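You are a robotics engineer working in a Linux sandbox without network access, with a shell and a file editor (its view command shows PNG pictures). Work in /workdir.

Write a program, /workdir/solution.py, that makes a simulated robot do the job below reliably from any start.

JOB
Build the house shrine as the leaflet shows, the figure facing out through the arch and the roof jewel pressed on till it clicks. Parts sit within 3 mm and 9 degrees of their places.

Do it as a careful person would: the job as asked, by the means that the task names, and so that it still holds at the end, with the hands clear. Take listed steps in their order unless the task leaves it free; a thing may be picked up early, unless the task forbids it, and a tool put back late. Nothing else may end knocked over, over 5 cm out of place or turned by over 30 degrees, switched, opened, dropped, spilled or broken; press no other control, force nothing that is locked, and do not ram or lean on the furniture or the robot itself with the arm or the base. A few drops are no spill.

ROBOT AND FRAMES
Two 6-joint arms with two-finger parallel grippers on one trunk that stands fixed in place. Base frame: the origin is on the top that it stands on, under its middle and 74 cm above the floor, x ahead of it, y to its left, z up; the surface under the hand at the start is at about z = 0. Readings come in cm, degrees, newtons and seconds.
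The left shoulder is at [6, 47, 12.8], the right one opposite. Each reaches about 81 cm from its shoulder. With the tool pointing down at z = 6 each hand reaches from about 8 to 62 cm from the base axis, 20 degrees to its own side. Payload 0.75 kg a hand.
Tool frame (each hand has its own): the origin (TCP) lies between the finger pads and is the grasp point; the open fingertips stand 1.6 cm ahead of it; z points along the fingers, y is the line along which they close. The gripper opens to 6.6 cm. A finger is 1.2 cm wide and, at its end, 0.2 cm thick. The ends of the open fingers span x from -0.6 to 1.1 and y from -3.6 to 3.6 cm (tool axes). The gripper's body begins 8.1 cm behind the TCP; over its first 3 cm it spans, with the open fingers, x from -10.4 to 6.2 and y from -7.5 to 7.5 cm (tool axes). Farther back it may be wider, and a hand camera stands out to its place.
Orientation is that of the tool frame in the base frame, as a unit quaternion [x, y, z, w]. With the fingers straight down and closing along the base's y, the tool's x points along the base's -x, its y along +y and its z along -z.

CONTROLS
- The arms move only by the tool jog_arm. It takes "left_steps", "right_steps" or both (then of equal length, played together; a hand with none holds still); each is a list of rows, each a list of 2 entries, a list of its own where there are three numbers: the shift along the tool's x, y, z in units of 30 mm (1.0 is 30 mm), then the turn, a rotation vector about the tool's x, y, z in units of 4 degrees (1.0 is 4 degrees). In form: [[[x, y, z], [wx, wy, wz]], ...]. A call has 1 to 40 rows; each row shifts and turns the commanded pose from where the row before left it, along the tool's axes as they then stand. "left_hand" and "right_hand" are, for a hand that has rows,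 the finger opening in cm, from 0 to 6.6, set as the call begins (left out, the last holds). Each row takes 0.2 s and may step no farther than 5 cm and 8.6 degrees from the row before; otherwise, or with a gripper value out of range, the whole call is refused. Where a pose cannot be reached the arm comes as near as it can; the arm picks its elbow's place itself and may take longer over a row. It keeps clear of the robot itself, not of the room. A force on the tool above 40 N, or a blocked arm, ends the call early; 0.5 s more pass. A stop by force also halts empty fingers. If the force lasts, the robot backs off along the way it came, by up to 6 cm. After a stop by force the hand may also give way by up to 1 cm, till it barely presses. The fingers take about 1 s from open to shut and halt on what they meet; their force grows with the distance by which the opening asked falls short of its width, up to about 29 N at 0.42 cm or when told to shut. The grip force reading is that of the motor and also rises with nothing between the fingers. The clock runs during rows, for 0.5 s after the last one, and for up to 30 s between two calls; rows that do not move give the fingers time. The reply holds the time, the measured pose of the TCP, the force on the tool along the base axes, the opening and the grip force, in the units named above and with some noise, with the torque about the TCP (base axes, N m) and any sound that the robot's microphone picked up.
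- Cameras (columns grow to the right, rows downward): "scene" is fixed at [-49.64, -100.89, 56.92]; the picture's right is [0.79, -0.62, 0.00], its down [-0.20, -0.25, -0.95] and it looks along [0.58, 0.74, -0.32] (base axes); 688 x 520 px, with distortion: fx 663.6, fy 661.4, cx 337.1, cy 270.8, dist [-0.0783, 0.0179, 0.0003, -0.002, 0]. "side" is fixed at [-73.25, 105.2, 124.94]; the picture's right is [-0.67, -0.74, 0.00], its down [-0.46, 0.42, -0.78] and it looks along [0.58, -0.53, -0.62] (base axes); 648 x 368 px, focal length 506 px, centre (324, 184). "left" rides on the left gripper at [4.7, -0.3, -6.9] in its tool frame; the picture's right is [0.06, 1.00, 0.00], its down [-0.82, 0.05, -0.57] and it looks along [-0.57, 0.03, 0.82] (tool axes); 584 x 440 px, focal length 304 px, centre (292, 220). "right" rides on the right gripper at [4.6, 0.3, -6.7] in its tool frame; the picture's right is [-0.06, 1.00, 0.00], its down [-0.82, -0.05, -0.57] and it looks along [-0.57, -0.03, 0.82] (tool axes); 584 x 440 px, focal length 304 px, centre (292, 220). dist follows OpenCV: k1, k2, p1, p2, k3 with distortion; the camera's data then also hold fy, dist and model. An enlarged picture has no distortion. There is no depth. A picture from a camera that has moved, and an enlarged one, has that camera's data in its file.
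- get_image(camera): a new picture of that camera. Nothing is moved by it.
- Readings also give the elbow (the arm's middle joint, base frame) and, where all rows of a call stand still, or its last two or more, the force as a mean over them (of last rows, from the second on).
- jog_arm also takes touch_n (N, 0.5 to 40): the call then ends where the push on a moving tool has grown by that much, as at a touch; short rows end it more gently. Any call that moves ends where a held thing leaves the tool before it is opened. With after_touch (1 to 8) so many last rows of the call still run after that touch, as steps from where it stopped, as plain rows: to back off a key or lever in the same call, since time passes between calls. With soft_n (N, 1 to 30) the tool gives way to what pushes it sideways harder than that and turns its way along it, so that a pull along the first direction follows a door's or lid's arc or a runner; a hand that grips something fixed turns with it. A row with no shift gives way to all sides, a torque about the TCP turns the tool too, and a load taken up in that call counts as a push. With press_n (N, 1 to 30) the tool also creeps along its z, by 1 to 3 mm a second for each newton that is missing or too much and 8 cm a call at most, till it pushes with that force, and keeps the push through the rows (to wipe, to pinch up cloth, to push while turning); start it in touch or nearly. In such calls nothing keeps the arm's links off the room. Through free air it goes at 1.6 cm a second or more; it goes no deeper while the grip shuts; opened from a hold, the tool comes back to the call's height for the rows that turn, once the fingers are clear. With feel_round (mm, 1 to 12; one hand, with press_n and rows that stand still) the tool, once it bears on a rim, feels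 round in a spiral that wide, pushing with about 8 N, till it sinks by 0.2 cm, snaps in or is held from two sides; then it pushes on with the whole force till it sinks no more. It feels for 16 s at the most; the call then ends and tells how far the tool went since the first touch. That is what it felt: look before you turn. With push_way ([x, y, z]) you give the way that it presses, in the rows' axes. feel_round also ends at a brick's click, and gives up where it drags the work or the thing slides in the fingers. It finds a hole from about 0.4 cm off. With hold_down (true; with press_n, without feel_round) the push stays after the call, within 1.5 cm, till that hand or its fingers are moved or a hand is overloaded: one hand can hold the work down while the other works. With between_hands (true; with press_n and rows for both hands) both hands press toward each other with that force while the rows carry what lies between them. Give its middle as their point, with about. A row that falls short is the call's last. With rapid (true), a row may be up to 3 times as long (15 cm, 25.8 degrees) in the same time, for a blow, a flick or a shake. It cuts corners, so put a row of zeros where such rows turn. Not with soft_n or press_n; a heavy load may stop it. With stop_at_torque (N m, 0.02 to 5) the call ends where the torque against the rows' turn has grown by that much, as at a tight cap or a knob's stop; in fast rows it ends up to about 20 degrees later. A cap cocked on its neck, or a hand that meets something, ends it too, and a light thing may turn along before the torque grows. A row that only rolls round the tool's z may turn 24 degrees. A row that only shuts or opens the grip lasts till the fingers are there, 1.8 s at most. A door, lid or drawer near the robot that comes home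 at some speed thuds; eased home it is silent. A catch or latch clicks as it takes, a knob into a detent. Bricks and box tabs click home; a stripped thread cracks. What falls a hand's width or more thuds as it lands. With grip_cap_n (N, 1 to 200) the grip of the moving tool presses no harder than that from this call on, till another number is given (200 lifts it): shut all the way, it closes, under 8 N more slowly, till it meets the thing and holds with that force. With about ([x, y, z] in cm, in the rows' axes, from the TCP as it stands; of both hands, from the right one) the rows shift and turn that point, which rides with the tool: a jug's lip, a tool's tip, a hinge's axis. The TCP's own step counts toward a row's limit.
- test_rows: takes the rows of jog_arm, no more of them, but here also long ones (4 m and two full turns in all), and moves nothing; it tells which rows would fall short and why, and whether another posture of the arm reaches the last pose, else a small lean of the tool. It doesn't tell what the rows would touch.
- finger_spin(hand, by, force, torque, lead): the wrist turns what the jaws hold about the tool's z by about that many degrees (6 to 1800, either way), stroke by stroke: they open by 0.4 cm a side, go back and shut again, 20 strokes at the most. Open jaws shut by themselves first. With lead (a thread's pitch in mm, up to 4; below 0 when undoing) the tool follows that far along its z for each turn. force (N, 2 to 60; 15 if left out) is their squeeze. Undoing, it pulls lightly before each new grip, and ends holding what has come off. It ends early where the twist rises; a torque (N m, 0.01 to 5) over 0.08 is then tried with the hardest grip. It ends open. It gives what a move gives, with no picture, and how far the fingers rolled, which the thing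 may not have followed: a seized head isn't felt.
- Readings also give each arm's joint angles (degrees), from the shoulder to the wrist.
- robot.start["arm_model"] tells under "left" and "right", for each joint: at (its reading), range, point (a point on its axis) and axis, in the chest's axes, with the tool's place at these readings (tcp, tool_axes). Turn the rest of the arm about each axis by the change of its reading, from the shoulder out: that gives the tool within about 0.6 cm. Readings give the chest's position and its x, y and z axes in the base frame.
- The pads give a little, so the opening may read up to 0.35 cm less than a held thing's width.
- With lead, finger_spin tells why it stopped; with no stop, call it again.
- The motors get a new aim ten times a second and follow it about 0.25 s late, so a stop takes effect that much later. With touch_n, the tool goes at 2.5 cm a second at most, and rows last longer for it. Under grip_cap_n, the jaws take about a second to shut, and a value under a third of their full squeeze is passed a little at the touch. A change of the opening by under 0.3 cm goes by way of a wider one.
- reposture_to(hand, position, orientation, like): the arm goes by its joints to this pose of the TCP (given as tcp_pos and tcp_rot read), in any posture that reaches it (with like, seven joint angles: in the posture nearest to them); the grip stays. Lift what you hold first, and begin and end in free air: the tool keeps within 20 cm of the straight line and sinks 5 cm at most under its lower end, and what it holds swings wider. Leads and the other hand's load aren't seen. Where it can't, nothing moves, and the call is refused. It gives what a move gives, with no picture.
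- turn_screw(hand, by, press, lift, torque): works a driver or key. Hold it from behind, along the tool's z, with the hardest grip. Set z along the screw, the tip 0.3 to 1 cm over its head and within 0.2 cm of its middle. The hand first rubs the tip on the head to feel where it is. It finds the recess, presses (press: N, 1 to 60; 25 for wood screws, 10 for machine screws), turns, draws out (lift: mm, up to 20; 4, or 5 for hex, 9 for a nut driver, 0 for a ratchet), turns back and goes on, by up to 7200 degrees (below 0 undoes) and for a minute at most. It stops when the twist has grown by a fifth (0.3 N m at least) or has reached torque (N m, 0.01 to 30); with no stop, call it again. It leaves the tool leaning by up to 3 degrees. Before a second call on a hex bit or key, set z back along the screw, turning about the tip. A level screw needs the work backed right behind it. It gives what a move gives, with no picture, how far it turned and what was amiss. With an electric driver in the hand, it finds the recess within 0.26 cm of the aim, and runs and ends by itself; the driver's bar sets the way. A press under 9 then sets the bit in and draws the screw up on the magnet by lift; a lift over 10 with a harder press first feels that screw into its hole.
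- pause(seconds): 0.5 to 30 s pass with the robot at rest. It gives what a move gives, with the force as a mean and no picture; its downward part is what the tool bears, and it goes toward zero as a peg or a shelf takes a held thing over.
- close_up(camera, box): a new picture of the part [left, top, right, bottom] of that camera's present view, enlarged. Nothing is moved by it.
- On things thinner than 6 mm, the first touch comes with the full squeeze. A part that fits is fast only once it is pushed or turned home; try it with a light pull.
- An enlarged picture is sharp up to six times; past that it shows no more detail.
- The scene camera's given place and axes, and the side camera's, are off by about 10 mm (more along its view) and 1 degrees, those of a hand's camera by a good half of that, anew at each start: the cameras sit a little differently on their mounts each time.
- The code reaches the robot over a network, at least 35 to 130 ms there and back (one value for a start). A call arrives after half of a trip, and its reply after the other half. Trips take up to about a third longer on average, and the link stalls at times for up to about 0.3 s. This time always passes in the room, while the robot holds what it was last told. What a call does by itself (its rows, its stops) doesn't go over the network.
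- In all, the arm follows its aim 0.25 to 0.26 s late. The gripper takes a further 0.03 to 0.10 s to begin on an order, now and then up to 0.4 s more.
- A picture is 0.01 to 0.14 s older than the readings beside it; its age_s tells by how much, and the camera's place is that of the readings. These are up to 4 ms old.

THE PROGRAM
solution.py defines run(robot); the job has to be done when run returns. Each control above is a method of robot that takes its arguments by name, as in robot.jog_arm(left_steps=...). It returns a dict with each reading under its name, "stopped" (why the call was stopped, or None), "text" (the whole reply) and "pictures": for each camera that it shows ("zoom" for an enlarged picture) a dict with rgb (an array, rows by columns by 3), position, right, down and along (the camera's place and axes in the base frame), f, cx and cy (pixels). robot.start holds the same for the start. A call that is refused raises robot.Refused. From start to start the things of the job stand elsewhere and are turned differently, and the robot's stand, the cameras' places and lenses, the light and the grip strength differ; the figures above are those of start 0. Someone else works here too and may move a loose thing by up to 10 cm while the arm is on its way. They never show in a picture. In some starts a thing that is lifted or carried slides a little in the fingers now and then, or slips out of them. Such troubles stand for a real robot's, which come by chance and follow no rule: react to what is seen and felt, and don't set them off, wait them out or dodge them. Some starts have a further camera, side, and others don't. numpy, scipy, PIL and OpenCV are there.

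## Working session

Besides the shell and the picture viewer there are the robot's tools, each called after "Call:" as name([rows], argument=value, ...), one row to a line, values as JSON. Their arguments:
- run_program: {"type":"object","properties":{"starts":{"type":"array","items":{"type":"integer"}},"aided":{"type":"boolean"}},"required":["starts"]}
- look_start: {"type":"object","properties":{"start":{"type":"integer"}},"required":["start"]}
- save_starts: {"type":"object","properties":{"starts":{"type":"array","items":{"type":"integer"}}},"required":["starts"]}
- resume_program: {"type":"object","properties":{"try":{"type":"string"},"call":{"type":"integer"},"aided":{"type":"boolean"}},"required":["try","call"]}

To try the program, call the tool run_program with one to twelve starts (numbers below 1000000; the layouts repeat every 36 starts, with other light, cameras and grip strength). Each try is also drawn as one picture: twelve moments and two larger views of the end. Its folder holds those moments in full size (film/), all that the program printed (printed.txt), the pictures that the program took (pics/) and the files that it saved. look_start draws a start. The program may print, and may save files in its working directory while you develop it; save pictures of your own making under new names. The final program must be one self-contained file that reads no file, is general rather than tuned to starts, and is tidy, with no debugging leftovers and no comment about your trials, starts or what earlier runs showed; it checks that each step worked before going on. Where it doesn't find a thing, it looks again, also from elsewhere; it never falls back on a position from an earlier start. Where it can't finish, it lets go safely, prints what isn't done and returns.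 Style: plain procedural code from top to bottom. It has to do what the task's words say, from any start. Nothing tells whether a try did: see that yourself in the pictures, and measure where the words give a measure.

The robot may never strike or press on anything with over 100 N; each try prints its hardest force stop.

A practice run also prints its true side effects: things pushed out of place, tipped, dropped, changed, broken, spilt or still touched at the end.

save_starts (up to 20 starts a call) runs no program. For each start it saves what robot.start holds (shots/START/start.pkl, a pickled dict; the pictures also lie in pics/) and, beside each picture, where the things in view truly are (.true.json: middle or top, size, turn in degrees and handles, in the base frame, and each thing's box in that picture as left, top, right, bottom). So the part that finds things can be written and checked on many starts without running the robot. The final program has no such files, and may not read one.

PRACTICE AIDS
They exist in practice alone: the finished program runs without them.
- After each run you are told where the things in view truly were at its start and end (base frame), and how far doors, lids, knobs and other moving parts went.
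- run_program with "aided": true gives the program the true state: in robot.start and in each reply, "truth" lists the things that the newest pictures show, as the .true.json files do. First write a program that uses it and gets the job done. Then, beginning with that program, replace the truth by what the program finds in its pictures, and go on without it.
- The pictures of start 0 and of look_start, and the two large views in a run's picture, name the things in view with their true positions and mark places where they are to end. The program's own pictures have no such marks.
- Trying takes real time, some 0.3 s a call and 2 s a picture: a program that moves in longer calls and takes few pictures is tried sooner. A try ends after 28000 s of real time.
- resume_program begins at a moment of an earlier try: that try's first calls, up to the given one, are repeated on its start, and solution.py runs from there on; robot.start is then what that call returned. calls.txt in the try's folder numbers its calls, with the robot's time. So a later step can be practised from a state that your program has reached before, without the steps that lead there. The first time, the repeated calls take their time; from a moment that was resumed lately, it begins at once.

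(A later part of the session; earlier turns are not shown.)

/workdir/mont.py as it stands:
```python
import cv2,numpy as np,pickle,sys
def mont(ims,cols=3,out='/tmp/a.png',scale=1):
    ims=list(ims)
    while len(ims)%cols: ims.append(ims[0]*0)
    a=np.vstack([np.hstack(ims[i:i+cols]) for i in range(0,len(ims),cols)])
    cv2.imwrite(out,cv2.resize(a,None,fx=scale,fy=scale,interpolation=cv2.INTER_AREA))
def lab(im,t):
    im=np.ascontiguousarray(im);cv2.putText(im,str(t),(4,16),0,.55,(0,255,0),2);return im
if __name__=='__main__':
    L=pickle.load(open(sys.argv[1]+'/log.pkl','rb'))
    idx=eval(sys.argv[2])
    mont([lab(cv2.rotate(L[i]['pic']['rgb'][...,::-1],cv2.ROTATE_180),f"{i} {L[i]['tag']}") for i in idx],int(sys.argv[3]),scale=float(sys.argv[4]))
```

```bash
cd /workdir && cat src/j_handle.py src/k_build.py src/l_main.py
```

```text
# ---------------------------------------------------------------- fine moves, picking up and putting down

SWING = np.array([0.8, 0.0, 1.2, 0.8, 1.0, 0.8])
DRAG = np.array([0.18, 0.4, 0.5, 0.2, 0.35, 0.25])


def correction(h, goal, point):
    """The joint step that brings a point of the tool to where the goal pose has it, sparing the stiff shoulder; and the miss."""
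    tool, axes, points = chain(h, ARM[h]['q'])
    miss = np.r_[apply(goal, point) - apply(tool, point), np.degrees(between(tool, goal)[3:])]
    weights = np.array([50, 50, 15, 0.7, 0.7, 2.0])
    J = np.vstack([np.radians(np.cross(axes, apply(tool, point) - points).T), axes.T]) * weights[:, None]
    return np.linalg.solve(J.T @ J + np.diag([0.1, 30, 0.1, 0.3, 0.1, 0.1]), J.T @ (miss * weights)), miss


def play(h, commands, rest=2):
    stopped = send(h, commands, rest)
    if stopped:
        raise Trouble('the %s arm was stopped: %s' % (h, stopped))


def settle(h, goal, point, tolerance, bias=None):
    """Come down on a tool pose again and again, each joint's slack taken up the same way, till a point of the tool
    is within tolerance. Gives the bias of the commands that does it."""
    low, high = inverse(h, goal), inverse(h, raised(goal, 2.5))
    back = np.where(high >= low, 1, -1)
    preload, bias = back * np.maximum(SWING - np.abs(high - low), 0), -back * DRAG if bias is None else bias
    for attempt in range(14):
        stroke = [(1.0, 0.8), (2.5, 1), (1.5, 0.6), (0.6, 0), (0, 0)][int(ARM[h]['tool'][2, 3] > goal[2, 3] + 1.2):]
        play(h, [inverse(h, raised(goal, up)) + preload * out + bias for up, out in stroke])
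        step, miss = correction(h, goal, point)
        if norm(miss[:2]) < tolerance * max(1, attempt / 5) and abs(miss[2]) < 0.2 + tolerance / 2:
            break
        bias = bias + step * max(1 - 0.25 * attempt, 0.5)
    return bias


def lower(h, goal, bias, start, end, step=0.1):
    """Go straight down from one height over a tool pose to another. Tells how far over the pose the tool has stopped."""
    heights = np.linspace(start, end, 1 + int(np.ceil(abs(start - end) / step)))[1:]
    play(h, [inverse(h, raised(goal, z)) + bias for z in heights])
    return ARM[h]['tool'][2, 3] - goal[2, 3]


def bear_down(h, goal, bias, start, end, enough=0.2, step=0.1):
    """Lower the tool, and follow up for as long as it lags but still sinks. Tells how far over the pose it has stopped."""
    left, aim_at = lower(h, goal, bias, start, end, step), end
    for _ in range(4):
        if left - end < enough:
            break
        more = min(left - end, 0.3)
        left, before, aim_at = lower(h, goal, bias, aim_at, aim_at - more), left, aim_at - more
        if before - left < 0.06:
            break
    return left


def lift_hand(h, height, pace=0.4):
    """Go straight up, as far as the arm reaches."""
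    path = straight(h, ARM[h]['tool'], raised(ARM[h]['tool'], height))
    path = [q for q in path if q[2] > LOWEST[2] - 6]
    if path:
        follow(h, [path], 1, pace)


def owner_of(name):
    return next((owner for owner, parts in STORED.items() if name in parts), name)


def beside(T, but=()):
    """The models and poses of the known things round a place."""
    return known([name for name, P in THINGS.items() if name in but or norm(P[:2, 3] - T[:2, 3]) > 24])


def sight(h, name):
    """Look at a thing from the hand that hovers over it, and note its exact place. Tells whether it is there."""
    owner = owner_of(name)
    family, T = [owner] + list(STORED.get(owner, {})), THINGS[owner]
    view = look(h, bounds(owner, T, 1.5))
    found = locate([view], whole(owner), T, spread((0.4, 0.4, 0.08), (0.3, 0.3, 1.0 if owner in STORED else 2.5)), beside(T, family))
    there = found['share'] > 0.5 and found['suits'] > 0.2
    if there:
        put(owner, found['T'])
    return there


def find_again(name):
    """Search for a thing that is not where it was."""
    owner = owner_of(name)
    place = THINGS[owner][:3, 3]
    forget(owner)
    seek([owner], [], place)


def grasp(name, target, rise):
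    """Close a hand on a thing, with a grip that also suits its target. Gives the hand."""
    grip = GRIPS[kind_of(name)]
    for attempt in range(4):
        _, h, hold = choose_grip(name, target, rise, THINGS)
        if h is None:
            raise Trouble('no grip on the %s is within reach' % name)
        park(other(h))
        set_gap(h, grip.opening, 3)
        go(h, inverse(h, raised(THINGS[name] @ hold, LIFT)), 3)
        if sight(h, name):
            goal = THINGS[name] @ hold
            bias = settle(h, raised(goal, 1.6), PINCH, 0.1)
            if bear_down(h, goal, bias, 1.6, 0, 0.12, 0.2) < 0.4:
                off = apply(inv(ARM[h]['tool']) @ goal, PINCH) - PINCH
                set_gap(h, 0, 5)
                if abs(ARM[h]['gap'] - grip.width + 0.1) < 0.25 + 0.08 * grip.width:
                    ARM[h]['held'] = (name, pose(off * (1, 0, 1)) @ inv(hold))
                    STORED.get(owner_of(name), {}).pop(name, None)
                    del THINGS[name]
                    return h
                set_gap(h, grip.opening, 5)
            lift_hand(h, LIFT)
        find_again(name)
    raise Trouble('the %s could not be grasped' % name)


def held_pose(h):
    return ARM[h]['tool'] @ ARM[h]['held'][1]


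def carry(h, target, rise, shift):
    """Take the held part to its target plus a shift, at the handiest of its equivalent turns. Gives the target at that turn."""
    name, inside = ARM[h]['held']
    grip = GRIPS[kind_of(name)]
    targets = np.array([target @ flat(0, 0, 0, turn) for turn in grip.turns])
    tools = targets @ inv(inside)
    cost = strain(h, tools, rise) + crowding(tools, rise, grip.opening, obstacles(h, partner=False), -0.15)
    for n in np.argsort(cost)[:np.isfinite(cost).sum()]:
        if fits_arm(h, name, tools[n], rise, THINGS, -0.15):
            go(h, inverse(h, moved(tools[n], shift)))
            return targets[n]
    raise Trouble('the place of the %s is out of reach' % name)


def release(h):
    """Take the strain off the held part, let go of it and draw the hand up."""
    arm = ARM[h]
    name, THINGS[arm['held'][0]] = arm['held'][0], held_pose(h)
    send(h, [arm['q'] + np.clip(arm['command'] - arm['q'], -BAND, BAND)], 1)
    arm['held'] = None
    set_gap(h, GRIPS[kind_of(name)].opening, 5)
    lift_hand(h, LIFT)


def put_down(h, place):
    """Stand the held part on the table."""
    name, inside = ARM[h]['held']
    place = carry(h, place, LIFT, (0, 0, 2.5))
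    goal = place @ inv(inside)
    bias = settle(h, raised(goal, 0.8), inside[:3, 3], 0.3)
    bear_down(h, goal, bias, 0.8, -0.2)
    release(h)
    THINGS[name] = flat(*THINGS[name][:2, 3], 0, yaw_of(place))
    if not sight(h, name):
        find_again(name)


def shift_aside(name, site):
    place = resting_place(name, site)
    h = grasp(name, place, LIFT)
    lift_hand(h, LIFT)
    put_down(h, place)


def slide_base(site):
    """Draw the base over the table by its peg."""
    h = grasp('base', site, LIFT)
    inside = ARM[h]['held'][1]
    start = held_pose(h)
    follow(h, [inverse(h, way(start, flat(*site[:2, 3], start[2, 3], yaw_of(site)))[1:] @ inv(inside))], 2, 0.25)
    release(h)
    found = examine('base', flat(*THINGS.pop('base')[:2, 3], 0, yaw_of(site)))[1]
    if found is None:
        seek(['base'], [], site[:3, 3])
    else:
        put('base', found)


def prepare_site():
    """Bring the base to where both arms can build on it."""
    for attempt in range(3):
        site, blockers = building_site()
        for name in blockers:
            shift_aside(name, site)
        if norm(between(THINGS['base'], site)) < 0.01:
            break
        slide_base(site)
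        if norm(between(THINGS['base'], site) * (1, 1, 1, 0, 0, 12)) < 1.5:
            break
    put('base', level(THINGS['base']))


# ---------------------------------------------------------------- seating the parts

POSTS = ['post 1', 'post 2', 'post 3', 'post 4']
PANELS = {'plain': POSTS[:2], 'lattice 1': POSTS[::2], 'lattice 2': POSTS[1::2], 'arch': POSTS[2:]}
# The parts that each part stands on or in; the others stand on the base itself.
SUPPORTS = dict(PANELS, figure=['lotus'], lid=['bowl'], ceiling=POSTS, roof=['ceiling'], jewel=['roof'])
GAP = 0.4  # how far over its seat's mouth a part is lined up


def nearest_turn(name, T, like):
    """The equivalent of a part's pose that is turned most like another."""
    turns = GRIPS[kind_of(name)].turns
    off = yaw_of(like) - yaw_of(T)
    return T @ flat(0, 0, 0, off if turns == ROUND else off - wrap(off, 360 / len(turns)))


def seat_of(name):
    """Where a part has to go, given how its supports stand."""
    seat, supports = SEATS[name], SUPPORTS.get(name, [])
    if not supports:
        return THINGS['base'] @ seat
    meant, found = [], []
    for support in supports:
        point = seat[:3, 3] + (0, 0, GRIPS[kind_of(name)].depth)
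        if len(supports) > 1:
            point[:2] = SEATS[support][:2, 3] + 0.16 * (name in PANELS) * (seat - SEATS[support])[:2, 3]
        meant.append(point)
        found.append(apply(STORED['base'][support] @ inv(SEATS[support]), point))
    meant, found = np.array(meant), np.array(found)
    a, b = ((p - p.mean(0)) @ (1, 1j, 0) for p in (meant, found))
    turn = np.degrees(np.angle(np.vdot(a, b))) if len(supports) > 1 else yaw_of(STORED['base'][supports[0]]) * (0.5 if name == 'figure' else 1)
    return THINGS['base'] @ moved(seat, np.mean(found - meant, axis=0)) @ flat(0, 0, 0, turn)


def key_points(name, T):
    """The points of a part at a pose, and of its seat, that a camera should see."""
    kind = kind_of(name)
    a, b, _, _, _ = BLOCKS[kind][0]
    ring = np.array([(i * a, j * b, 0) for i, j in CORNERS]) * (0.7 if BLOCKS[kind][0][4] else 1.05)
    top = min(BLOCKS[kind][-1][3], GRIPS[kind].tip)
    mouth = raised(THINGS['base'] @ SEATS[name], GRIPS[kind].depth + 0.1)
    return np.r_[apply(T, ring + (0, 0, 0.5)), apply(T, ring + (0, 0, top)), apply(mouth, ring)]


def observe(h, name, T, moves):
    """Pictures of a part at the shrine: from the hand at it, and from the other hand, which first takes up so many new places."""
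    arm, g, points = ARM[h], other(h), key_points(name, T)
    size = norm(np.ptp(points, axis=0))
    frame = np.r_[points + (2.5, 2.5, 1.5), points - (2.5, 2.5, 2.5), points + (2.5, -2.5, 0), points - (2.5, -2.5, 0)]
    views, eyes = [look(h, frame)], [camera(g)['T'][:3, 3]] * (moves == 1)
    if moves < 2:
        views.append(look(g, frame))
    hand, depth = hand_balls(GRIPS[kind_of(name)].opening, arm['held']), T[2, 3] - (THINGS['base'] @ SEATS[name])[2, 3]
    spare = np.concatenate([np.concatenate(arm_balls(h, inverse(h, raised(arm['tool'], z)), hand)) for z in (-depth, -depth / 2, 3)])
    for _ in range(moves):
        if face(g, points, far=(14 + 0.5 * size, 22 + 0.7 * size), rise=(12, 48), skip=[name], unlike=eyes, spare=spare):
            views.append(look(g, frame))
            eyes.append(views[-1]['T'][:3, 3])
    return views


def gauge(h, name, views, guess, doubt, yaws=(0,)):
    """Measure a part at the shrine together with its supports. Gives its body, or None where the shrine is not as it was."""
    base, kind, supports = THINGS['base'], kind_of(name), SUPPORTS.get(name, [])
    parts = {part: T for part, T in STORED['base'].items() if part != name}
    others = beside(base, ['base', name] + list(parts)) + [(fingers(ARM[h]['gap']), ARM[h]['tool'])]
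    pivot, shrine = key_points(name, guess)[-4:].mean(0), whole('base', [name])
    for view in views:
        found = locate([view], shrine, base, spread(0.3, 0.5, lever=pivot - base[:3, 3]), others + [(SHAPES[kind], guess)])
        view['anchored'] = found['share'] > 0.5
        if view['anchored']:
            move_view(view, base @ inv(found['T']))
    views = [view for view in views if view['anchored'] or view['arm'] == h]
    if len(views) < 2:
        return None
    part = recognise(views, SHAPES[kind], guess, doubt, yaws, others + [(shrine, base)])
    part['guess'] = part['T']
    bodies = [part, body(whole('base', [name] + supports), base, spread(0.005, 0.02))]
    bodies += [body(SHAPES[kind_of(s)], base @ parts[s], spread(0.05, (0.3, 0.3, 2.0))) for s in supports]
    part['error'] = np.sqrt(np.diag(fit(views, bodies, others, pivot))[:6])
    if part['share'] > 0.45:
        for support, b in zip(supports, bodies[2:]):
            STORED['base'][support] = nearest_turn(support, inv(bodies[1]['T']) @ b['T'], SEATS[support])
        put('base', base)
    return part


def measure_held(h, moves, yaws=(0,)):
    """Find how the held part lies in the hand, as the shrine's place counts it."""
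    name = ARM[h]['held'][0]
    for attempt in range(3):
        T = held_pose(h)
        doubt = spread(0.25 + 0.15 * attempt, 2.0 + 2 * attempt, lever=apply(ARM[h]['tool'], PINCH) - T[:3, 3])
        part = gauge(h, name, observe(h, name, T, 2 if attempt else moves), T, doubt, yaws)
        if part and part['share'] > 0.45:
            ARM[h]['held'] = (name, inv(ARM[h]['tool']) @ part['T'])
            return
    raise Trouble('the %s is not seen at the shrine' % name)


def goal_of(h):
    """The tool's pose when the held part sits in its seat."""
    name, inside = ARM[h]['held']
    return nearest_turn(name, seat_of(name), held_pose(h)) @ inv(inside)


def misfit(name, T):
    """How far a part's pose is off its seat: sideways, upward (cm) and turned (degrees)."""
    seat = seat_of(name)
    off = between(seat, nearest_turn(name, T, seat))
    return norm(off[:2]), off[2], np.degrees(norm(off[3:]))


def insert(h, bias):
    """Lower the lined-up part into its seat. Tells whether it went all the way."""
    goal, depth = goal_of(h), GRIPS[kind_of(ARM[h]['held'][0])].depth
    at = depth - 1 if depth > 2 else 0
    left = bear_down(h, goal, bias, depth + GAP, at - 0.1)
    while at > 0 and left < at + 0.5:
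        path = [inverse(h, raised(goal, z)) for z in np.linspace(at, at - 2.2, 8)[1:]]
        play(h, led(h, path))
        at = round(at - 2.2, 1)
        left = bear_down(h, goal, ARM[h]['command'] - path[-1], at, at - 0.1, 0.45 if at else 0.2)
    return left < 0.3


def seat_part(name):
    """Fetch a part and put it in its place on the shrine."""
    kind, seat = kind_of(name), seat_of(name)
    depth = GRIPS[kind].depth
    if name in SMALL and choose_grip(name, seat, seat_rise(name), THINGS)[0] > 7:
        shift_aside(name, THINGS['base'])
    h = grasp(name, seat, seat_rise(name))
    lift_hand(h, LIFT)
    away = unit((seat - THINGS['base'] @ SEATS['halo'])[:3, 3] * (1, 1, 0)) * (kind in ('lotus', 'figure', 'post'))
    carry(h, seat, seat_rise(name), away + (0, 0, depth + 2.2))
    measure_held(h, 2, dict(lotus=(-30, -15, 0, 15, 30), figure=(-20, 0, 20)).get(kind, [0]))
    bias = None
    for attempt in range(10):
        tolerance = 0.035 if name in PANELS else 0.05
        for check in range(3):
            bias = settle(h, raised(goal_of(h), depth + GAP), ARM[h]['held'][1][:3, 3], tolerance, bias)
            measure_held(h, int(attempt > 0 and check == 0))
            side, _, turn = misfit(name, held_pose(h))
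            if side < 2 * tolerance and turn < 2.5:
                break
        if insert(h, bias):
            measure_held(h, 0)
            side, up, turn = misfit(name, held_pose(h))
            if side < 0.25 and up < 0.25 and turn < 6:
                break
        lift_hand(h, goal_of(h)[2, 3] + depth + 1.5 - ARM[h]['tool'][2, 3])
    else:
        raise Trouble('the %s does not go into its seat' % name)
    release(h)
    part = gauge(h, name, observe(h, name, seat_of(name), 0), nearest_turn(name, seat_of(name), THINGS[name]), spread(0.15, 2.0))
    if part is None or part['share'] < 0.45:
        raise Trouble('the %s is not seen in its seat' % name)
    STORED['base'][name] = nearest_turn(name, inv(THINGS['base']) @ part['T'], SEATS[name])
    put('base', THINGS['base'])
    park(other(h))


def run(robot):
    connect(robot)
    views = learn_arms()
    seek(LARGE, views)
    seek(SMALL, views)
    prepare_site()
    for name in SEATS:
        seat_part(name)
    for h in SIDE:
        park(h)
```

```bash
cd /workdir && cat exp/log.py dev.py build.sh; wc -l mock.py; ls runs exp
```

```text
# ---- development logging (not part of the final program)
import os, pickle, time, traceback, zlib
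np.set_printoptions(precision=2, suppress=True, linewidth=200)
DEV = dict(calls=0, n=0, out=None)
DEG = np.array([1, 1, 1, 57.296, 57.296, 57.296])
_print = print


def print(*a):
    if DEV['out'] is None:
        DEV['out'] = open('trace.txt', 'a')
    _print('%6.1f #%d' % (LINK['reply']['time_s'], DEV['calls']), *a, file=DEV['out'], flush=True)
    if 'MOCK' in globals():
        _print('%6.1f' % LINK['reply']['time_s'], *a, flush=True)


class Counted:
    def __init__(s, robot):
        s.r, s.start, s.Refused = robot, robot.start, robot.Refused

    def __getattr__(s, k):
        def f(**a):
            r = getattr(s.r, k)(**a)
            DEV['calls'] += 1
            extra = [l for l in r['text'].split('\n') if not l.startswith(('left_', 'right_', 'chest', 'time_s'))]
            if k == 'jog_arm' and (r['stopped'] or any('sound' in l or 'hear' in l or 'click' in l or 'thud' in l for l in extra)):
                print('   !!', r['stopped'], extra)
            return r
        return f


def slim(v):
    return {k: (cv2.imencode('.jpg', x, [1, 93, cv2.IMWRITE_JPEG_SAMPLING_FACTOR, cv2.IMWRITE_JPEG_SAMPLING_FACTOR_444])[1] if k == 'img' else x)
            for k, x in v.items() if k not in ('layers', 'hand')}


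def state():
    return dict(ARM=ARM, SHOULDER=SHOULDER, THINGS=THINGS, STORED=STORED, ROOM=ROOM, SEEN=SEEN, calls=DEV['calls'])


def checkpoint(tag):
    pickle.dump(state(), open('state_%s.pkl' % tag.replace(' ', ''), 'wb'))
    if 'MOCK' in globals():
        pickle.dump(MOCK.__dict__, open('mock_%s.pkl' % tag.replace(' ', ''), 'wb'))
    print('CHECKPOINT', tag, 'cpu %.0f' % time.process_time())


def load_state(path):
    S = pickle.load(open(path, 'rb'))
    for h in SIDE:
        ARM[h].update(S['ARM'][h])
        SHOULDER[h][:] = S['SHOULDER'][h]
    for k in ('THINGS', 'STORED', 'ROOM', 'SEEN'):
        globals()[k].clear()
        globals()[k].update(S[k])
    DEV['calls'] = S['calls']


def record(kind, **data):
    DEV['n'] += 1
    os.makedirs('rec', exist_ok=True)
    pickle.dump(dict(data, kind=kind), open('rec/%03d_%s_%s.pkl' % (DEV['n'], kind, data.get('name', '').replace(' ', '')), 'wb'))
    return DEV['n']


def wrapped(name):
    def put_in(f):
        inner = globals()[name]
        globals()[name] = lambda *a, **k: f(inner, *a, **k)
    return put_in


@wrapped('gauge')
def _(inner, h, name, views, guess, doubt, yaws=(0,)):
    before, vs = pickle.dumps(state()), [slim(v) for v in views]
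    part = inner(h, name, views, guess, doubt, yaws)
    n = record('gauge', name=name, h=h, views=vs, guess=guess, doubt=doubt, yaws=yaws, state=before, T=part and part['T'])
    if part:
        seat = seat_of(name)
        off = between(inv(THINGS['base']) @ seat, inv(THINGS['base']) @ nearest_turn(name, part['T'], seat)) * DEG
        print('  gauge', n, name, ''.join('+' if v.get('anchored') else '-' for v in views), 'share %.2f suits %.2f' % (part['share'], part['suits']),
              'moved', between(guess, part['T']) * DEG, 'off', off, 'sd', part['error'][:3] * 10)
    else:
        print('  gauge', n, name, 'FAILED', [v.get('anchored') for v in views])
    return part


@wrapped('sight')
def _(inner, h, name):
    owner = owner_of(name)
    T, before, seen = THINGS[owner], pickle.dumps(state()), {}
    old = globals()['locate']

    def spy(views, *a):
        seen.update(view=slim(views[0]), found=old(views, *a))
        return seen['found']
    globals()['locate'] = spy
    there = inner(h, name)
    globals()['locate'] = old
    n = record('sight', name=name, h=h, views=[seen['view']], state=before, T=seen['found']['T'])
    print('  sight', n, name, h, there, 'share %.2f suits %.2f' % (seen['found']['share'], seen['found']['suits']), between(T, seen['found']['T']) * DEG)
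    return there


@wrapped('settle')
def _(inner, h, goal, point, tolerance, bias=None):
    calls = DEV['calls']
    bias = inner(h, goal, point, tolerance, bias)
    print('  settle', DEV['calls'] - calls, correction(h, goal, point)[1], 'bias', bias, 'q', np.round(ARM[h]['q']))
    return bias


@wrapped('lower')
def _(inner, h, goal, bias, start, end, step=0.1):
    left = inner(h, goal, bias, start, end, step)
    point = ARM[h]['held'][1][:3, 3] if ARM[h]['held'] else PINCH
    print('  lower %.2f -> %.2f: %.2f' % (start, end, left), correction(h, goal, point)[1][[0, 1, 3, 4, 5]], LINK['reply'][h + '_ft_force'])
    return left


@wrapped('grasp')
def _(inner, name, target, rise):
    h = inner(name, target, rise)
    print('  grasped', name, h, 'gap', ARM[h]['gap'], LINK['reply'][h + '_gripper_force'], 'tilt %.0f' % (180 - lean_of(ARM[h]['tool'])))
    return h


@wrapped('building_site')
def _(inner):
    site, blockers = inner()
    print('site', THINGS['base'][:2, 3], round(yaw_of(THINGS['base'])), '->', site[:2, 3], round(yaw_of(site)), blockers)
    return site, blockers


def whole_job(robot, resume=None, first=None, last=None):
    robot = Counted(robot)
    connect(robot)
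    try:
        if resume:
            load_state(resume)
            take_in(robot.start)
        else:
            views = learn_arms()
            seek(LARGE, views)
            seek(SMALL, views)
            del views
            checkpoint('survey')
        if not first:
            prepare_site()
            checkpoint('site')
        for name in list(SEATS)[list(SEATS).index(first) if first else 0:]:
            print('=====', name)
            seat_part(name)
            checkpoint(name)
            if name == last:
                break
        for h in SIDE:
            park(h)
    except Exception:
        print(traceback.format_exc())
        _print(traceback.format_exc()[-300:])
    _print('built', len(STORED['base']), LINK['reply']['time_s'], 'cpu %.0f' % time.process_time())


def run(robot):
    tag = os.environ.get('FROM')
    if tag:
        MOCK.__dict__.update(pickle.load(open('mock_%s.pkl' % tag.replace(' ', ''), 'rb')))
        MOCK.cpu = 0
        MOCK.start.update(MOCK.reply())
        order = ['survey', 'site'] + list(SEATS)
        whole_job(robot, 'state_%s.pkl' % tag.replace(' ', ''), None if tag == 'survey' else order[order.index(tag) + 1], os.environ.get('TO'))
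    else:
        whole_job(robot)
import pickle,glob,os,json
def load(names):
    for n in names: exec(compile(open(f'/workdir/src/{n}.py').read(),n,'exec'),globals())
load([os.path.basename(f)[:-3] for f in sorted(glob.glob('/workdir/src/*.py'))])
from mont import mont,lab
np.set_printoptions(precision=2,suppress=True,linewidth=170)
def white(im):
    a=im[:200].reshape(-1,3).astype(np.float32);k=(a.max(1)-a.min(1)<.25*a.mean(1))&(a.mean(1)>60)&(a.mean(1)<200)
    return np.median(a[k],0) if k.sum()>500 else np.float32([125,122,116])
def mkview(p,hand=(),w=None):
    R=np.c_[p['right'],p['down'],p['along']];U,_,V=np.linalg.svd(R)
    return dict(T=pose(p['position'],U@V),f=p['f'],c=np.array([p['cx'],p['cy']]),img=p['rgb'],layers={},hand=list(hand),white=white(p['rgb']) if w is None else w)
def draw(view,model,T,others=(),im=None,col=(0,255,0),k=1,spacing=4):
    if im is None: im=cv2.resize(view['img'][...,::-1],None,fx=k,fy=k,interpolation=cv2.INTER_CUBIC)
    m=outline(view,model,T,list(others)+view['hand'],spacing)
    for u in project(view,apply(T,m['points']))*k-.5:
        if 0<=u[0]<im.shape[1]-1 and 0<=u[1]<im.shape[0]-1: im[int(round(u[1])),int(round(u[0]))]=col
    return im
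def fit_dims(build,P,free,views,poses,reaches=(8,5,3,2.5,2),prior=None,others=None,sig=.5):
    "joint fit of dimensions and one pose per view"
    P=dict(P);P0=dict(P);poses=list(poses);G=list(poses);prior=spread(2,8) if prior is None else prior
    nf=len(free)
    for reach in reaches:
        M=build(P);dM=[build({**P,k:P[k]+1e-3}) for k in free]
        n=nf+6*len(views);H=np.zeros((n,n));g=np.zeros(n);info=[]
        for i,k in enumerate(free): H[i,i]+=1/sig**2; g[i]+=(P0[k]-P[k])/sig**2
        for v,view in enumerate(views):
            T=poses[v];m=outline(view,M,T,view['hand']+(others(v,T) if others else []),4);tg,w=match(view,m,T,reach)
            pts=apply(T,m['points']);miss=np.sum((tg-project(view,pts))*m['across'],1)
            Jp=pixel_rates(view,pts,m['across'],T[:3,3])
            J=np.zeros((len(miss),n));J[:,nf+6*v:nf+6*v+6]=Jp
            for i,Mi in enumerate(dM):
                p=np.array([Mi[s[0]]['points'][s[1]]*(1-t)+Mi[s[0]]['points'][s[2]]*t for s,t in zip(m['source'],m['t'])])
                J[:,i]=np.sum(((p-m['points'])/1e-3)@T[:3,:3].T*Jp[:,:3],1)
            ww=w/(1+(miss/(.4*reach))**2)**2/4
            H+=J.T@(J*ww[:,None]);g+=J.T@(ww*miss)
            s=slice(nf+6*v,nf+6*v+6);H[s,s]+=prior;g[s]+=prior@between(T,G[v])
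            info.append(round(float(np.mean(w*(abs(miss)<1.5))),2))
        x=np.linalg.solve(H,g)
        for i,k in enumerate(free): P[k]+=x[i]
        poses=[nudge(T,x[nf+6*v:nf+6*v+6]) for v,T in enumerate(poses)]
    sd=np.sqrt(np.diag(np.linalg.inv(H)))
    print({k:f'{P[k]:.3f}({sd[i]:.3f})' for i,k in enumerate(free)},info)
    return P,poses
def pnp(view,obj,pix):
    K=np.array([[view['f'],0,view['c'][0]],[0,view['f'],view['c'][1]],[0,0,1]])
    ok,r,t=cv2.solvePnP(np.array(obj,float),np.array(pix,float),K,None,flags=cv2.SOLVEPNP_SQPNP)
    return view['T']@pose(t.ravel(),from_vec(r.ravel()))
def search2d(view,model,T,radius=40,others=()):
    m=outline(view,model,T,list(others)+view['hand']);at=project(view,apply(T,m['points']))
    off,raw=edge_strength(view,m,at,radius*1.45);raw=raw/(raw+.05)
    g=np.arange(-radius,radius+1,2.);S=np.stack(np.meshgrid(g,g),-1).reshape(-1,2)
    k=np.clip(np.round((S@m['across'].T-off[0])/(off[1]-off[0])).astype(int),0,len(off)-1)
    s=S[raw[np.arange(len(at)),k].mean(1).argmax()]
    c=apply(T,m['points']).mean(0);r=from_vec(np.cross(unit(c-view['T'][:3,3]),unit(rays(view,project(view,c)+s))))
    e=view['T'][:3,3];return pose(e-r@e,r)@T
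def fit_dims2(build,P,free,groups,poses,prior,reaches=(8,5,3,2.5,2),sig=.5,guess=None,others=None):
    "groups: list of lists of views sharing one pose; build(P,view)"
    P=dict(P);P0=dict(P);poses=list(poses);G=list(guess or poses);nf=len(free)
    for reach in reaches:
        n=nf+6*len(groups);H=np.zeros((n,n));g=np.zeros(n);info=[]
        for i,k in enumerate(free): H[i,i]+=1/sig**2; g[i]+=(P0[k]-P[k])/sig**2
        for v,grp in enumerate(groups):
            T=poses[v];s=slice(nf+6*v,nf+6*v+6);H[s,s]+=prior;g[s]+=prior@between(T,G[v]);sh=[]
            for view in grp:
                M=build(P,view);dM=[build({**P,k:P[k]+1e-3},view) for k in free]
                m=outline(view,M,T,view['hand']+(others(view,T) if others else []),4)
                if len(m['t'])<3: continue
                tg,w=match(view,m,T,reach)
                pts=apply(T,m['points']);miss=np.sum((tg-project(view,pts))*m['across'],1)
                Jp=pixel_rates(view,pts,m['across'],T[:3,3])
                J=np.zeros((len(miss),n));J[:,s]=Jp
                for i,Mi in enumerate(dM):
                    p=np.array([Mi[s_[0]]['points'][s_[1]]*(1-t)+Mi[s_[0]]['points'][s_[2]]*t for s_,t in zip(m['source'],m['t'])])
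                    J[:,i]=np.sum(((p-m['points'])/1e-3)@T[:3,:3].T*Jp[:,:3],1)
                ww=w/(1+(miss/(.4*reach))**2)**2/4
                H+=J.T@(J*ww[:,None]);g+=J.T@(ww*miss);sh.append(np.mean(w*(abs(miss)<1.5)))
            info.append(round(float(np.mean(sh)),2))
        x=np.linalg.solve(H,g)
        for i,k in enumerate(free): P[k]+=x[i]
        poses=[nudge(T,x[nf+6*v:nf+6*v+6]) for v,T in enumerate(poses)]
    sd=np.sqrt(np.diag(np.linalg.inv(H)))
    print(' '.join(f'{k}={P[k]:.3f}({sd[i]:.3f})' for i,k in enumerate(free)),info)
    return P,poses
def readT(r,h): return pose(r[h+'_tcp_pos'],Rotation.from_quat(r[h+'_tcp_rot']).as_matrix())
DEG=np.array([1,1,1,57.296,57.296,57.296])
MOUNT0={h:pose((4.7,-0.28*s,-6.85),Rotation.from_euler('ZYZ',[176.55*s,35.1,-90],degrees=True).as_matrix()) for h,s in SIDE.items()}
def fit_mount(ls,h):
    "ls: log entries; returns camera pose in tool frame"
    T=None
    vs=[]
    for l in ls:
        v=mkview(l['pic']);v['T']=np.eye(4);v['img']=v['img'][:265];vs.append((v,l['r'][h+'_finger_gap']))
    F=[solid(apply(inv(MOUNT0[h]),p['points']),'black',False) for p in fingers(vs[0][1],False)]
    T,s,_=locate([v for v,g in vs],F,np.eye(4),spread((.4,.4,.8),.5))
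    return MOUNT0[h]@inv(T),s
def restore(path):
    "load a log of e6 kind: sets ARM/SHOULDER/THINGS, returns log with usable views"
    L=pickle.load(open(path if path.endswith('.pkl') else path+'/log.pkl','rb'))
    for h in SIDE: ARM[h].update(L['ARM'][h]); SHOULDER[h][:]=L['SHOULDER'][h]
    THINGS.clear(); THINGS.update(L['THINGS'])
    for k in ('views','close'):
        for v in L.get(k) or []:
            v['layers']={}; v['hand']=[(fingers(v['gap']),forward(v['arm'],v['read']+ARM[v['arm']]['offset']))]
    return L
_LOGS={}
def closeup(s,i,run='015'):
    "view i of a start, and the pose of its part"
    if (s,run) not in _LOGS: _LOGS[s,run]=restore(f'runs/{run}_start{s}')
    L=_LOGS[s,run];v=L['close'][i]
    for h in SIDE: ARM[h].update(L['ARM'][h]); SHOULDER[h][:]=L['SHOULDER'][h]
    if 'P' not in v:
        if v['held']:
            tool=forward(other(v['arm']),v['partner']);v['P']=tool@v['held'][1];v['hand']=v['hand']+[(fingers(v['pgap']),tool)]
        elif v['own']: v['P']=v['hand'][0][1]@v['own'][1]
        else: v['P']=L['THINGS'].get(v['name'],v['T0'])
    return v,v['P']
def rect(v,T,w,z0,z1,k=80,axis=None,off=0,step=.5):
    e=apply(inv(T),v['T'][:3,3]);n=unit(e*(1,1,0)) if axis is None else np.array(axis,float)*np.sign(np.dot(axis,e));u=np.cross((0,0,1),n)
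    X,Z=np.meshgrid(np.arange(-w,w,1/k)+.5/k,np.arange(z1,z0,-1/k)-.5/k)
    im=sample(v['img'][...,::-1].copy(),project(v,apply(T,X[...,None]*u+Z[...,None]*np.array([0,0,1])+n*off)))
    im=np.uint8(255*(im/255.)**.75);g=im.copy()
    for x in np.arange(-np.floor(w),w,step): cv2.line(g,(int((x+w)*k),0),(int((x+w)*k),im.shape[0]),(0,255,0) if abs(x-round(x))<.01 else (255,200,0))
    for z in np.arange(np.ceil(z0),z1,step):
        cv2.line(g,(0,int((z1-z)*k)),(im.shape[1],int((z1-z)*k)),(0,255,0) if abs(z-round(z))<.01 else (255,200,0))
    im=cv2.addWeighted(im,.65,g,.35,0)
    for z in np.arange(np.ceil(z0),z1): cv2.putText(im,'%d'%z,(2,int((z1-z)*k)-2),0,.45,(255,255,255))
    cv2.putText(im,'el%d'%np.degrees(np.arcsin(unit(e-(0,0,(z0+z1)/2))[2])),(im.shape[1]-60,14),0,.5,(0,0,255),2)
    return im
def row(ims,out='/tmp/a.png',width=1900):
    rows,cur=[],[]
    for im in ims:
        if cur and sum(i.shape[1]+4 for i in cur)+im.shape[1]>width: rows.append(cur);cur=[]
        cur.append(im)
    rows.append(cur);R=[]
    for r in rows:
        H=max(i.shape[0] for i in r);a=np.hstack([cv2.copyMakeBorder(i,0,H-i.shape[0]+4,0,4,0) for i in r]);R.append(cv2.copyMakeBorder(a,0,0,0,max(0,width+4-a.shape[1]),0)[:,:width+4])
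    cv2.imwrite(out,np.vstack(R))
def shrink(v,P,scale=30):
    k=min(1,scale*norm(P[:3,3]-v['T'][:3,3])/v['f'])
    return dict(v,img=cv2.resize(v['img'],None,fx=k,fy=k,interpolation=cv2.INTER_AREA),f=v['f']*k,c=v['c']*k,layers={})
def rec(run,n):
    "load a recorded gauge/sight: restores the state, returns the record with usable views"
    R=pickle.load(open(glob.glob(f'/workdir/runs/{run}/rec/{n:03d}_*')[0],'rb'));S=pickle.loads(R['state'])
    for h in SIDE: ARM[h].update(S['ARM'][h]); SHOULDER[h][:]=S['SHOULDER'][h]
    for k in ('THINGS','STORED','ROOM'): globals()[k].clear(); globals()[k].update(S[k])
    for v in R['views']:
        v['img']=cv2.imdecode(v['img'],1);v['layers']={};v['hand']=[(fingers(v['gap']),forward(v['arm'],v['read']+ARM[v['arm']]['offset']))]
    return R
def regauge(run,n,k=1):
    R=rec(run,n);part=gauge(R['h'],R['name'],R['views'],R['guess'],R['doubt'],R['yaws']);ims=[]
    for v in R['views']:
        sh=(whole('base',[R['name']]),THINGS['base']);T=part['T'] if part else R['guess'];M=SHAPES[kind_of(R['name'])];F=(fingers(ARM[R['h']]['gap']),ARM[R['h']]['tool'])
        im=draw(v,*sh,[(M,T),F],col=(255,255,0),k=k);ims.append(draw(v,M,T,[sh,F],im=im,k=k))
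    return R,part,ims
#!/bin/bash
cd /workdir; cat src/*.py $@ > solution.py; python -m py_compile solution.py && wc -l solution.py
110 mock.py
exp:
e1.py
e10.py
e11.py
e2.py
e3.py
e4.py
e5.py
e6.py
e7.py
e8.py
e9.py
kin.py
lib0.py
log.py

runs:
003_start0
004_start0
005_start0
006_start0
006_start5
007_start0
008_start0
009_start0
009_start1
009_start15
009_start23
009_start29
009_start33
010_start0
011_start0
012_start0
013_start0
013_start108
013_start144
013_start180
013_start36
013_start72
014_start13
014_start15
014_start3
014_start35
015_start13
015_start15
015_start3
015_start35
016_start0
016_start108
016_start144
016_start180
016_start36
016_start72
017_start0
017_start108
017_start144
017_start180
017_start36
017_start72
018_start1
018_start2
018_start4
018_start6
019_start16
019_start2
019_start5
019_start7
020_start0
020_start1
020_start3
020_start4
020_start6
```

View /workdir/start0/pics/000_scene.png

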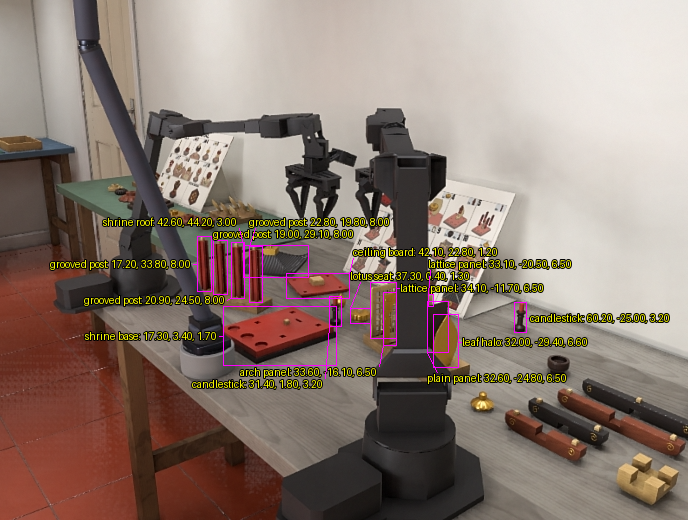

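```bash
cd /workdir && cat exp/e11.py && cat mock.py
```

```text
import os, pickle
LOG = []
_send = send


def send(h, commands, rest=0, **options):
    start, before = ARM[h]['command'].copy(), ARM[h]['q'].copy()
    stopped = _send(h, commands, rest, **options)
    LOG.append(dict(h=h, start=start, before=before, commands=np.array(commands), q=ARM[h]['q'].copy(), t=LINK['reply']['time_s'], f=LINK['reply'][h + '_ft_force'], stopped=stopped))
    return stopped


def play(h, commands, rest=2):
    rows = []
    for a, b in zip([ARM[h]['command']] + list(commands), commands):
        step = between(forward(h, a), forward(h, b))
        rows += list(np.linspace(a, b, 2 + int(max(norm(step[:3]) / 4.5, np.degrees(norm(step[3:])) / 7.5)))[1:])
    send(h, rows, rest)


def pinned(h, goal, point, shoulder):
    q, weights = inverse(h, goal), np.array([50, 50, 50, 0.7, 0.7, 2.0])
    q[1] = shoulder
    for _ in range(4):
        tool, axes, points = chain(h, q)
        miss = np.r_[apply(goal, point) - apply(tool, point), np.degrees(between(tool, goal)[3:])]
        J = np.vstack([np.radians(np.cross(axes, apply(tool, point) - points).T), axes.T]) * (1, 0, 1, 1, 1, 1)
        q = q + np.linalg.lstsq(J * weights[:, None], miss * weights, rcond=None)[0]
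    return q


def poise(h, goal, point, height):
    arm, wanted = ARM[h], inverse(h, goal)[1]
    for _ in range(5):
        off = wanted - arm['q'][1]
        if abs(off) < 0.4:
            break
        command = led(h, [pinned(h, raised(goal, height), point, wanted)])[0]
        command[1] = max(arm['command'][1], arm['q'][1] + 0.3) + off if off > 0 else min(arm['command'][1], arm['q'][1] - 1.0) + off
        play(h, [(arm['command'] + command) / 2, command], 1)


def frozen(h, goal, point, heights, bias):
    return [pinned(h, raised(goal, z), point, ARM[h]['q'][1]) + bias for z in heights]


def settle2(h, goal, point, tolerance, top=2.0):
    low, high = frozen(h, goal, point, (0, top), 0)
    back = np.where(high >= low, 1, -1)
    preload, bias = back * np.maximum(SWING - np.abs(high - low), 0), -back * DRAG
    bias[1] = -0.5
    for attempt in range(12):
        stroke = np.array([(0.5, 0.8), (1, 1), (0.6, 0.6), (0.24, 0), (0, 0)][int(ARM[h]['tool'][2, 3] > goal[2, 3] + 1.2):])
        play(h, frozen(h, goal, point, stroke[:, 0] * top, bias) + stroke[:, 1:] * preload)
        miss = correction(h, goal, point)[1]
        if norm(miss[:2]) < tolerance and abs(miss[2]) < 0.15:
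            break
        bias = bias + (frozen(h, goal, point, [0], 0)[0] - ARM[h]['q']) * max(1 - 0.25 * attempt, 0.5)
    return bias


POSES = [('right', [65, 11, 94, 0, 75, -133], 8.3), ('left', [68, 32, 65, 3, 48, -6], 11.5), ('left', [79, 29, 71, -8, 40, 10], 11.5), ('right', [65, 2, 80, -8, 91, 49], 10.5),
         ('right', [63, 35, 59, 9, 79, -48], 8.3), ('left', [67, 27, 67, 2, 72, -6], 11.5), ('right', [70, 14, 89, -7, 85, 149], 2), ('right', [60, 12, 62, 0, 104, 90], 10.5),
         ('right', [57, -14, 125, -10, 55, 39], 2)]


def run(robot):
    connect(robot)
    seed = int(os.getcwd().split('start')[-1].split('/')[0])
    dice, trials = np.random.default_rng(seed), []
    for h in SIDE:
        follow(h, [[inverse(h, pose((22, 33 * SIDE[h], 28), aim(-35 * SIDE[h])))]])
    for h in SIDE:
        for n, (g, q, depth) in enumerate(POSES):
            if g != h:
                continue
            for variant in dice.permutation(3):
                goal = moved(forward(h, np.array(q, float)), dice.normal(size=3) * (1, 1, 0))
                point = apply(inv(goal), goal[:3, 3] - (0, 0, depth))
                follow(h, [[inverse(h, moved(goal, dice.normal(size=3) * (4, 4, 0) + (0, 0, 6)))], [inverse(h, raised(goal, 2.2))]])
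                t = dict(pose=n, variant=variant, first=len(LOG), goal=goal, point=point, h=h, arrive=correction(h, raised(goal, 2.2), point)[1], runs=[])
                if variant:
                    poise(h, raised(goal, -0.7), point, 2.9)
                t['poised'] = (len(LOG) - t['first'], correction(h, raised(goal, 2.2), point)[1])
                for again in range(2):
                    first = len(LOG)
                    bias = settle2(h, goal, point, 0.04, (0, 2.0, 1.2)[variant]) if variant else settle(h, goal, point, 0.04)
                    r = [len(LOG) - first, correction(h, goal, point)[1]]
                    for a, b in ((0, -0.4), (-0.4, -1.4)):
                        if variant:
                            play(h, frozen(h, goal, point, np.linspace(a, b, 1 + round((a - b) / 0.1))[1:], bias))
                        else:
                            lower(h, goal, bias, a, b)
                        r.append(correction(h, raised(goal, b), point)[1])
                    t['runs'].append(r)
                trials.append(t)
        follow(h, [[inverse(h, raised(ARM[h]['tool'], 5))], [inverse(h, pose((22, 33 * SIDE[h], 28), aim(-35 * SIDE[h])))]])
    pickle.dump(dict(trials=trials, log=LOG), open('L.pkl', 'wb'))
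    print(' ' * 1500)
"""kinematic stand-in for the robot: python mock.py LAYOUT [exp]"""
import sys,time,types,numpy as np,cv2
import layouts as W
from layouts import *
rng=np.random.default_rng(5)
class Mock:
    class Refused(Exception): pass
    def __init__(s,n):
        layout(n);s.T={k:T.copy() for k,T in THINGS.items()};s.t=0;s.calls=0;s.pics=0;s.cpu=0
        for k in s.T:
            if k!='leaflet': s.T[k]=flat(*s.T[k][:2,3],0,yaw_of(s.T[k]))
        for o,parts in STORED0.items():
            for k,P in parts.items(): s.T[k]=s.T[o]@P
        s.a={}
        for h in SIDE:
            T=pose((33,12*SIDE[h],23),aim(0));q=inverse(h,T)
            s.a[h]=dict(q=q,cmd=T,gap=6.6,held=None,off=rng.normal(size=6)*(.4,.5,.5,1.5,2,2),mount=nudge(MOUNT0[h],rng.normal(size=6)*(.2,.2,.4,.005,.005,.005)))
        s.worst={}
        s.start=dict(s.reply(),pictures={h:s.picture(h) for h in SIDE})
    def tool(s,h): return forward(h,s.a[h]['q']+s.a[h]['off'])
    def reply(s,stopped=None,text=''):
        r=dict(stopped=stopped,text=text,time_s=round(s.t,1))
        for h,a in s.a.items():
            T=forward(h,a['q']);r.update({h+'_tcp_pos':np.round(T[:3,3],2).tolist(),h+'_tcp_rot':np.round(Rotation.from_matrix(T[:3,:3]).as_quat(),3).tolist(),h+'_finger_gap':a['gap'],h+'_gripper_force':0,h+'_ft_force':[0,0,0]})
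        return r
    def seat(s,name,P):
        L=inv(s.T['base'])@P
        return min([S for n,S in SEATS.items() if kind_of(n)==kind_of(name)],key=lambda S:norm((S-L)[:2,3]),default=pose((0,0,99)))
    def floor(s,name,P):
        if name=='base': return 0
        L=inv(s.T['base'])@P
        if abs(L[0,3])>7.5 or abs(L[1,3])>9.8: return 0
        S=s.seat(name,P);d=GRIPS[kind_of(name)].depth
        if norm(L[:2,3]-S[:2,3])>1.5: return 0
        off=(L-S)[:2,3]
        if name in PANELS: off=np.array([max(abs((inv(S)@L@pose((x,0,0)))[1,3]) for x in (-3.8,3.8))*2,(inv(S)@L)[0,3]*.7])
        return S[2,3] if norm(off)<.15 or P[2,3]<S[2,3]+d-.15 else S[2,3]+d
    def jog_arm(s,**k):
        t0=time.process_time();s.calls+=1;text=''
        for h,a in s.a.items():
            rows=k.get(h+'_steps')
            if not rows: continue
            assert len(rows)<=40
            if h+'_hand' in k:
                g=k[h+'_hand'];T=s.tool(h)
                if g==0 and not a['held']:
                    a['gap']=0.
                    for n,P in s.T.items():
                        G=GRIPS.get(kind_of(n))
                        if G:
                            p=apply(inv(P)@T,PINCH)-(0,2.7*(n=='base'),G.tip)
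                            if norm(p)<1.0:
                                print('   [mock] grasp',n,np.round(p,2));y=apply(inv(T)@P,(0,2.7*(n=='base'),G.tip))[1]
                                a['held']=(n,pose((0,-y,0))@inv(T)@P);a['gap']=G.width-.1
                elif g>0:
                    if a['held']:
                        n=a['held'][0];P=s.T[n];a['held']=None;S=s.T['base']@s.seat(n,P)
                        if norm(P[:3,3]-S[:3,3])<2:
                            print('   [mock] release',n,np.round(between(S,nearest_turn(n,P,S))*DEG,2));s.T[n]=flat(*S[:3,3],yaw_of(P))
                        else: print('   [mock] put down',n,np.round(P[:3,3],2));s.T[n]=level(P)
                    a['gap']=g
            for sh,tu in rows:
                if norm(sh)*3>5 or norm(tu)*4>8.6: raise s.Refused(f'row too long {sh} {tu}')
                a['cmd']=a['cmd']@pose(np.array(sh)*3,from_vec(np.radians(np.array(tu)*4)))
                c=inverse(h,a['cmd'])
                if norm(between(forward(h,c),a['cmd']))>.05: print('   [mock] UNREACHABLE');a['cmd']=forward(h,c)
                band=np.array([.2,.6,.5,.2,.3,.15])*(1+.12*rng.normal(size=6))
                a['q']=c+np.clip(a['q']-c,-band,band);s.t+=.2
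                if a['held']:
                    n,I=a['held'];P=s.tool(h)@I;f=s.floor(n,P)
                    if P[2,3]<f: a['q']=inverse(h,raised(s.tool(h),f-P[2,3]))-a['off']
                    s.T[n]=s.tool(h)@I
                o=other(h);ARM[o].update(q=s.a[o]['q']+s.a[o]['off'],gap=s.a[o]['gap'],held=s.a[o]['held'])
                c=clearance(h,a['q']+a['off'],hand_balls(a['gap']),obstacles(h,[a['held'][0]] if a['held'] else [],s.T))[0]
                if c<-.05 and s.worst.get(s.calls,0)>c: s.worst[s.calls]=c
            if s.calls in s.worst: print('   [mock] COLLISION',h,s.calls,round(s.worst[s.calls],2),np.round(s.tool(h)[:3,3],1))
        s.t+=.6;s.cpu+=time.process_time()-t0
        return s.reply()
    def picture(s,h,box=None):
        t0=time.process_time();s.pics+=1
        f,c=304.,np.array([292.,220.])
        if box is not None:
            k=584/(box[2]-box[0]);f*=k;c=(c-box[:2])*k
        v=dict(T=s.tool(h)@s.a[h]['mount'],f=f,c=c)
        d=rays(v,np.stack(np.meshgrid(np.arange(584)+.5,np.arange(440)+.5),-1)).astype(np.float32)
        depth=np.full((440,584),1e3,np.float32);img=np.zeros((440,584,3),np.float32)+COLOURS['table']
        for model,T in [(SHAPES[kind_of(n)],T) for n,T in s.T.items()]+[(fingers(a['gap']),s.tool(g)) for g,a in s.a.items()]:
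            eye=apply(inv(T),v['T'][:3,3])
            for piece in model:
                P=apply(T,piece['points'])
                if ((P-v['T'][:3,3])@v['T'][:3,2]).max()<.5: continue
                uv=project(v,P);(x0,y0),(x1,y1)=np.clip([uv.min(0),uv.max(0)+1],0,(584,440)).astype(int)
                if x1<=x0 or y1<=y0: continue
                N=piece['planes'][:,:3]@T[:3,:3].T;rate=d[y0:y1,x0:x1]@N.T.astype(np.float32)
                t=np.float32(-(piece['planes'][:,:3]@eye+piece['planes'][:,3]))/np.where(abs(rate)<1e-9,1e-9,rate)
                en=np.where(rate<0,t,-1e9);first=en.max(2)
                hit=(first<np.where(rate>=0,t,1e9).min(2))&(first>0)&(first<depth[y0:y1,x0:x1])
                depth[y0:y1,x0:x1][hit]=first[hit]
                img[y0:y1,x0:x1][hit]=np.outer(.85+.2*N[en.argmax(2)[hit]]@np.array([.5,.3,.8]),COLOURS[piece['stuff']])
        img=np.clip(cv2.GaussianBlur(img,(0,0),.8)+rng.normal(size=img.shape)*2,0,255).astype(np.uint8)
        R=forward(h,s.a[h]['q'])@MOUNT0[h];s.cpu+=time.process_time()-t0
        return dict(rgb=img,position=R[:3,3],right=R[:3,0],down=R[:3,1],along=R[:3,2],f=f,cx=c[0],cy=c[1])
    def get_image(s,camera): s.calls+=1;return dict(s.reply(),pictures={camera:s.picture(camera)})
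    def close_up(s,camera,box): s.calls+=1;return dict(s.reply(),pictures={'zoom':s.picture(camera,np.array(box))})
if __name__=='__main__':
    n=int(sys.argv[1]);M=Mock(n);G={'MOCK':M}
    for f in sorted(glob.glob('/workdir/src/*.py'))+sys.argv[2:]: exec(compile(open(f).read(),f,'exec'),G)
    os.makedirs(f'/tmp/mock_start{n}',exist_ok=True);os.chdir(f'/tmp/mock_start{n}')
    try: G['run'](M)
    finally: print('sim',M.t,'calls',M.calls,'pics',M.pics,'cpu',time.process_time()-M.cpu,'mock cpu',M.cpu)
```

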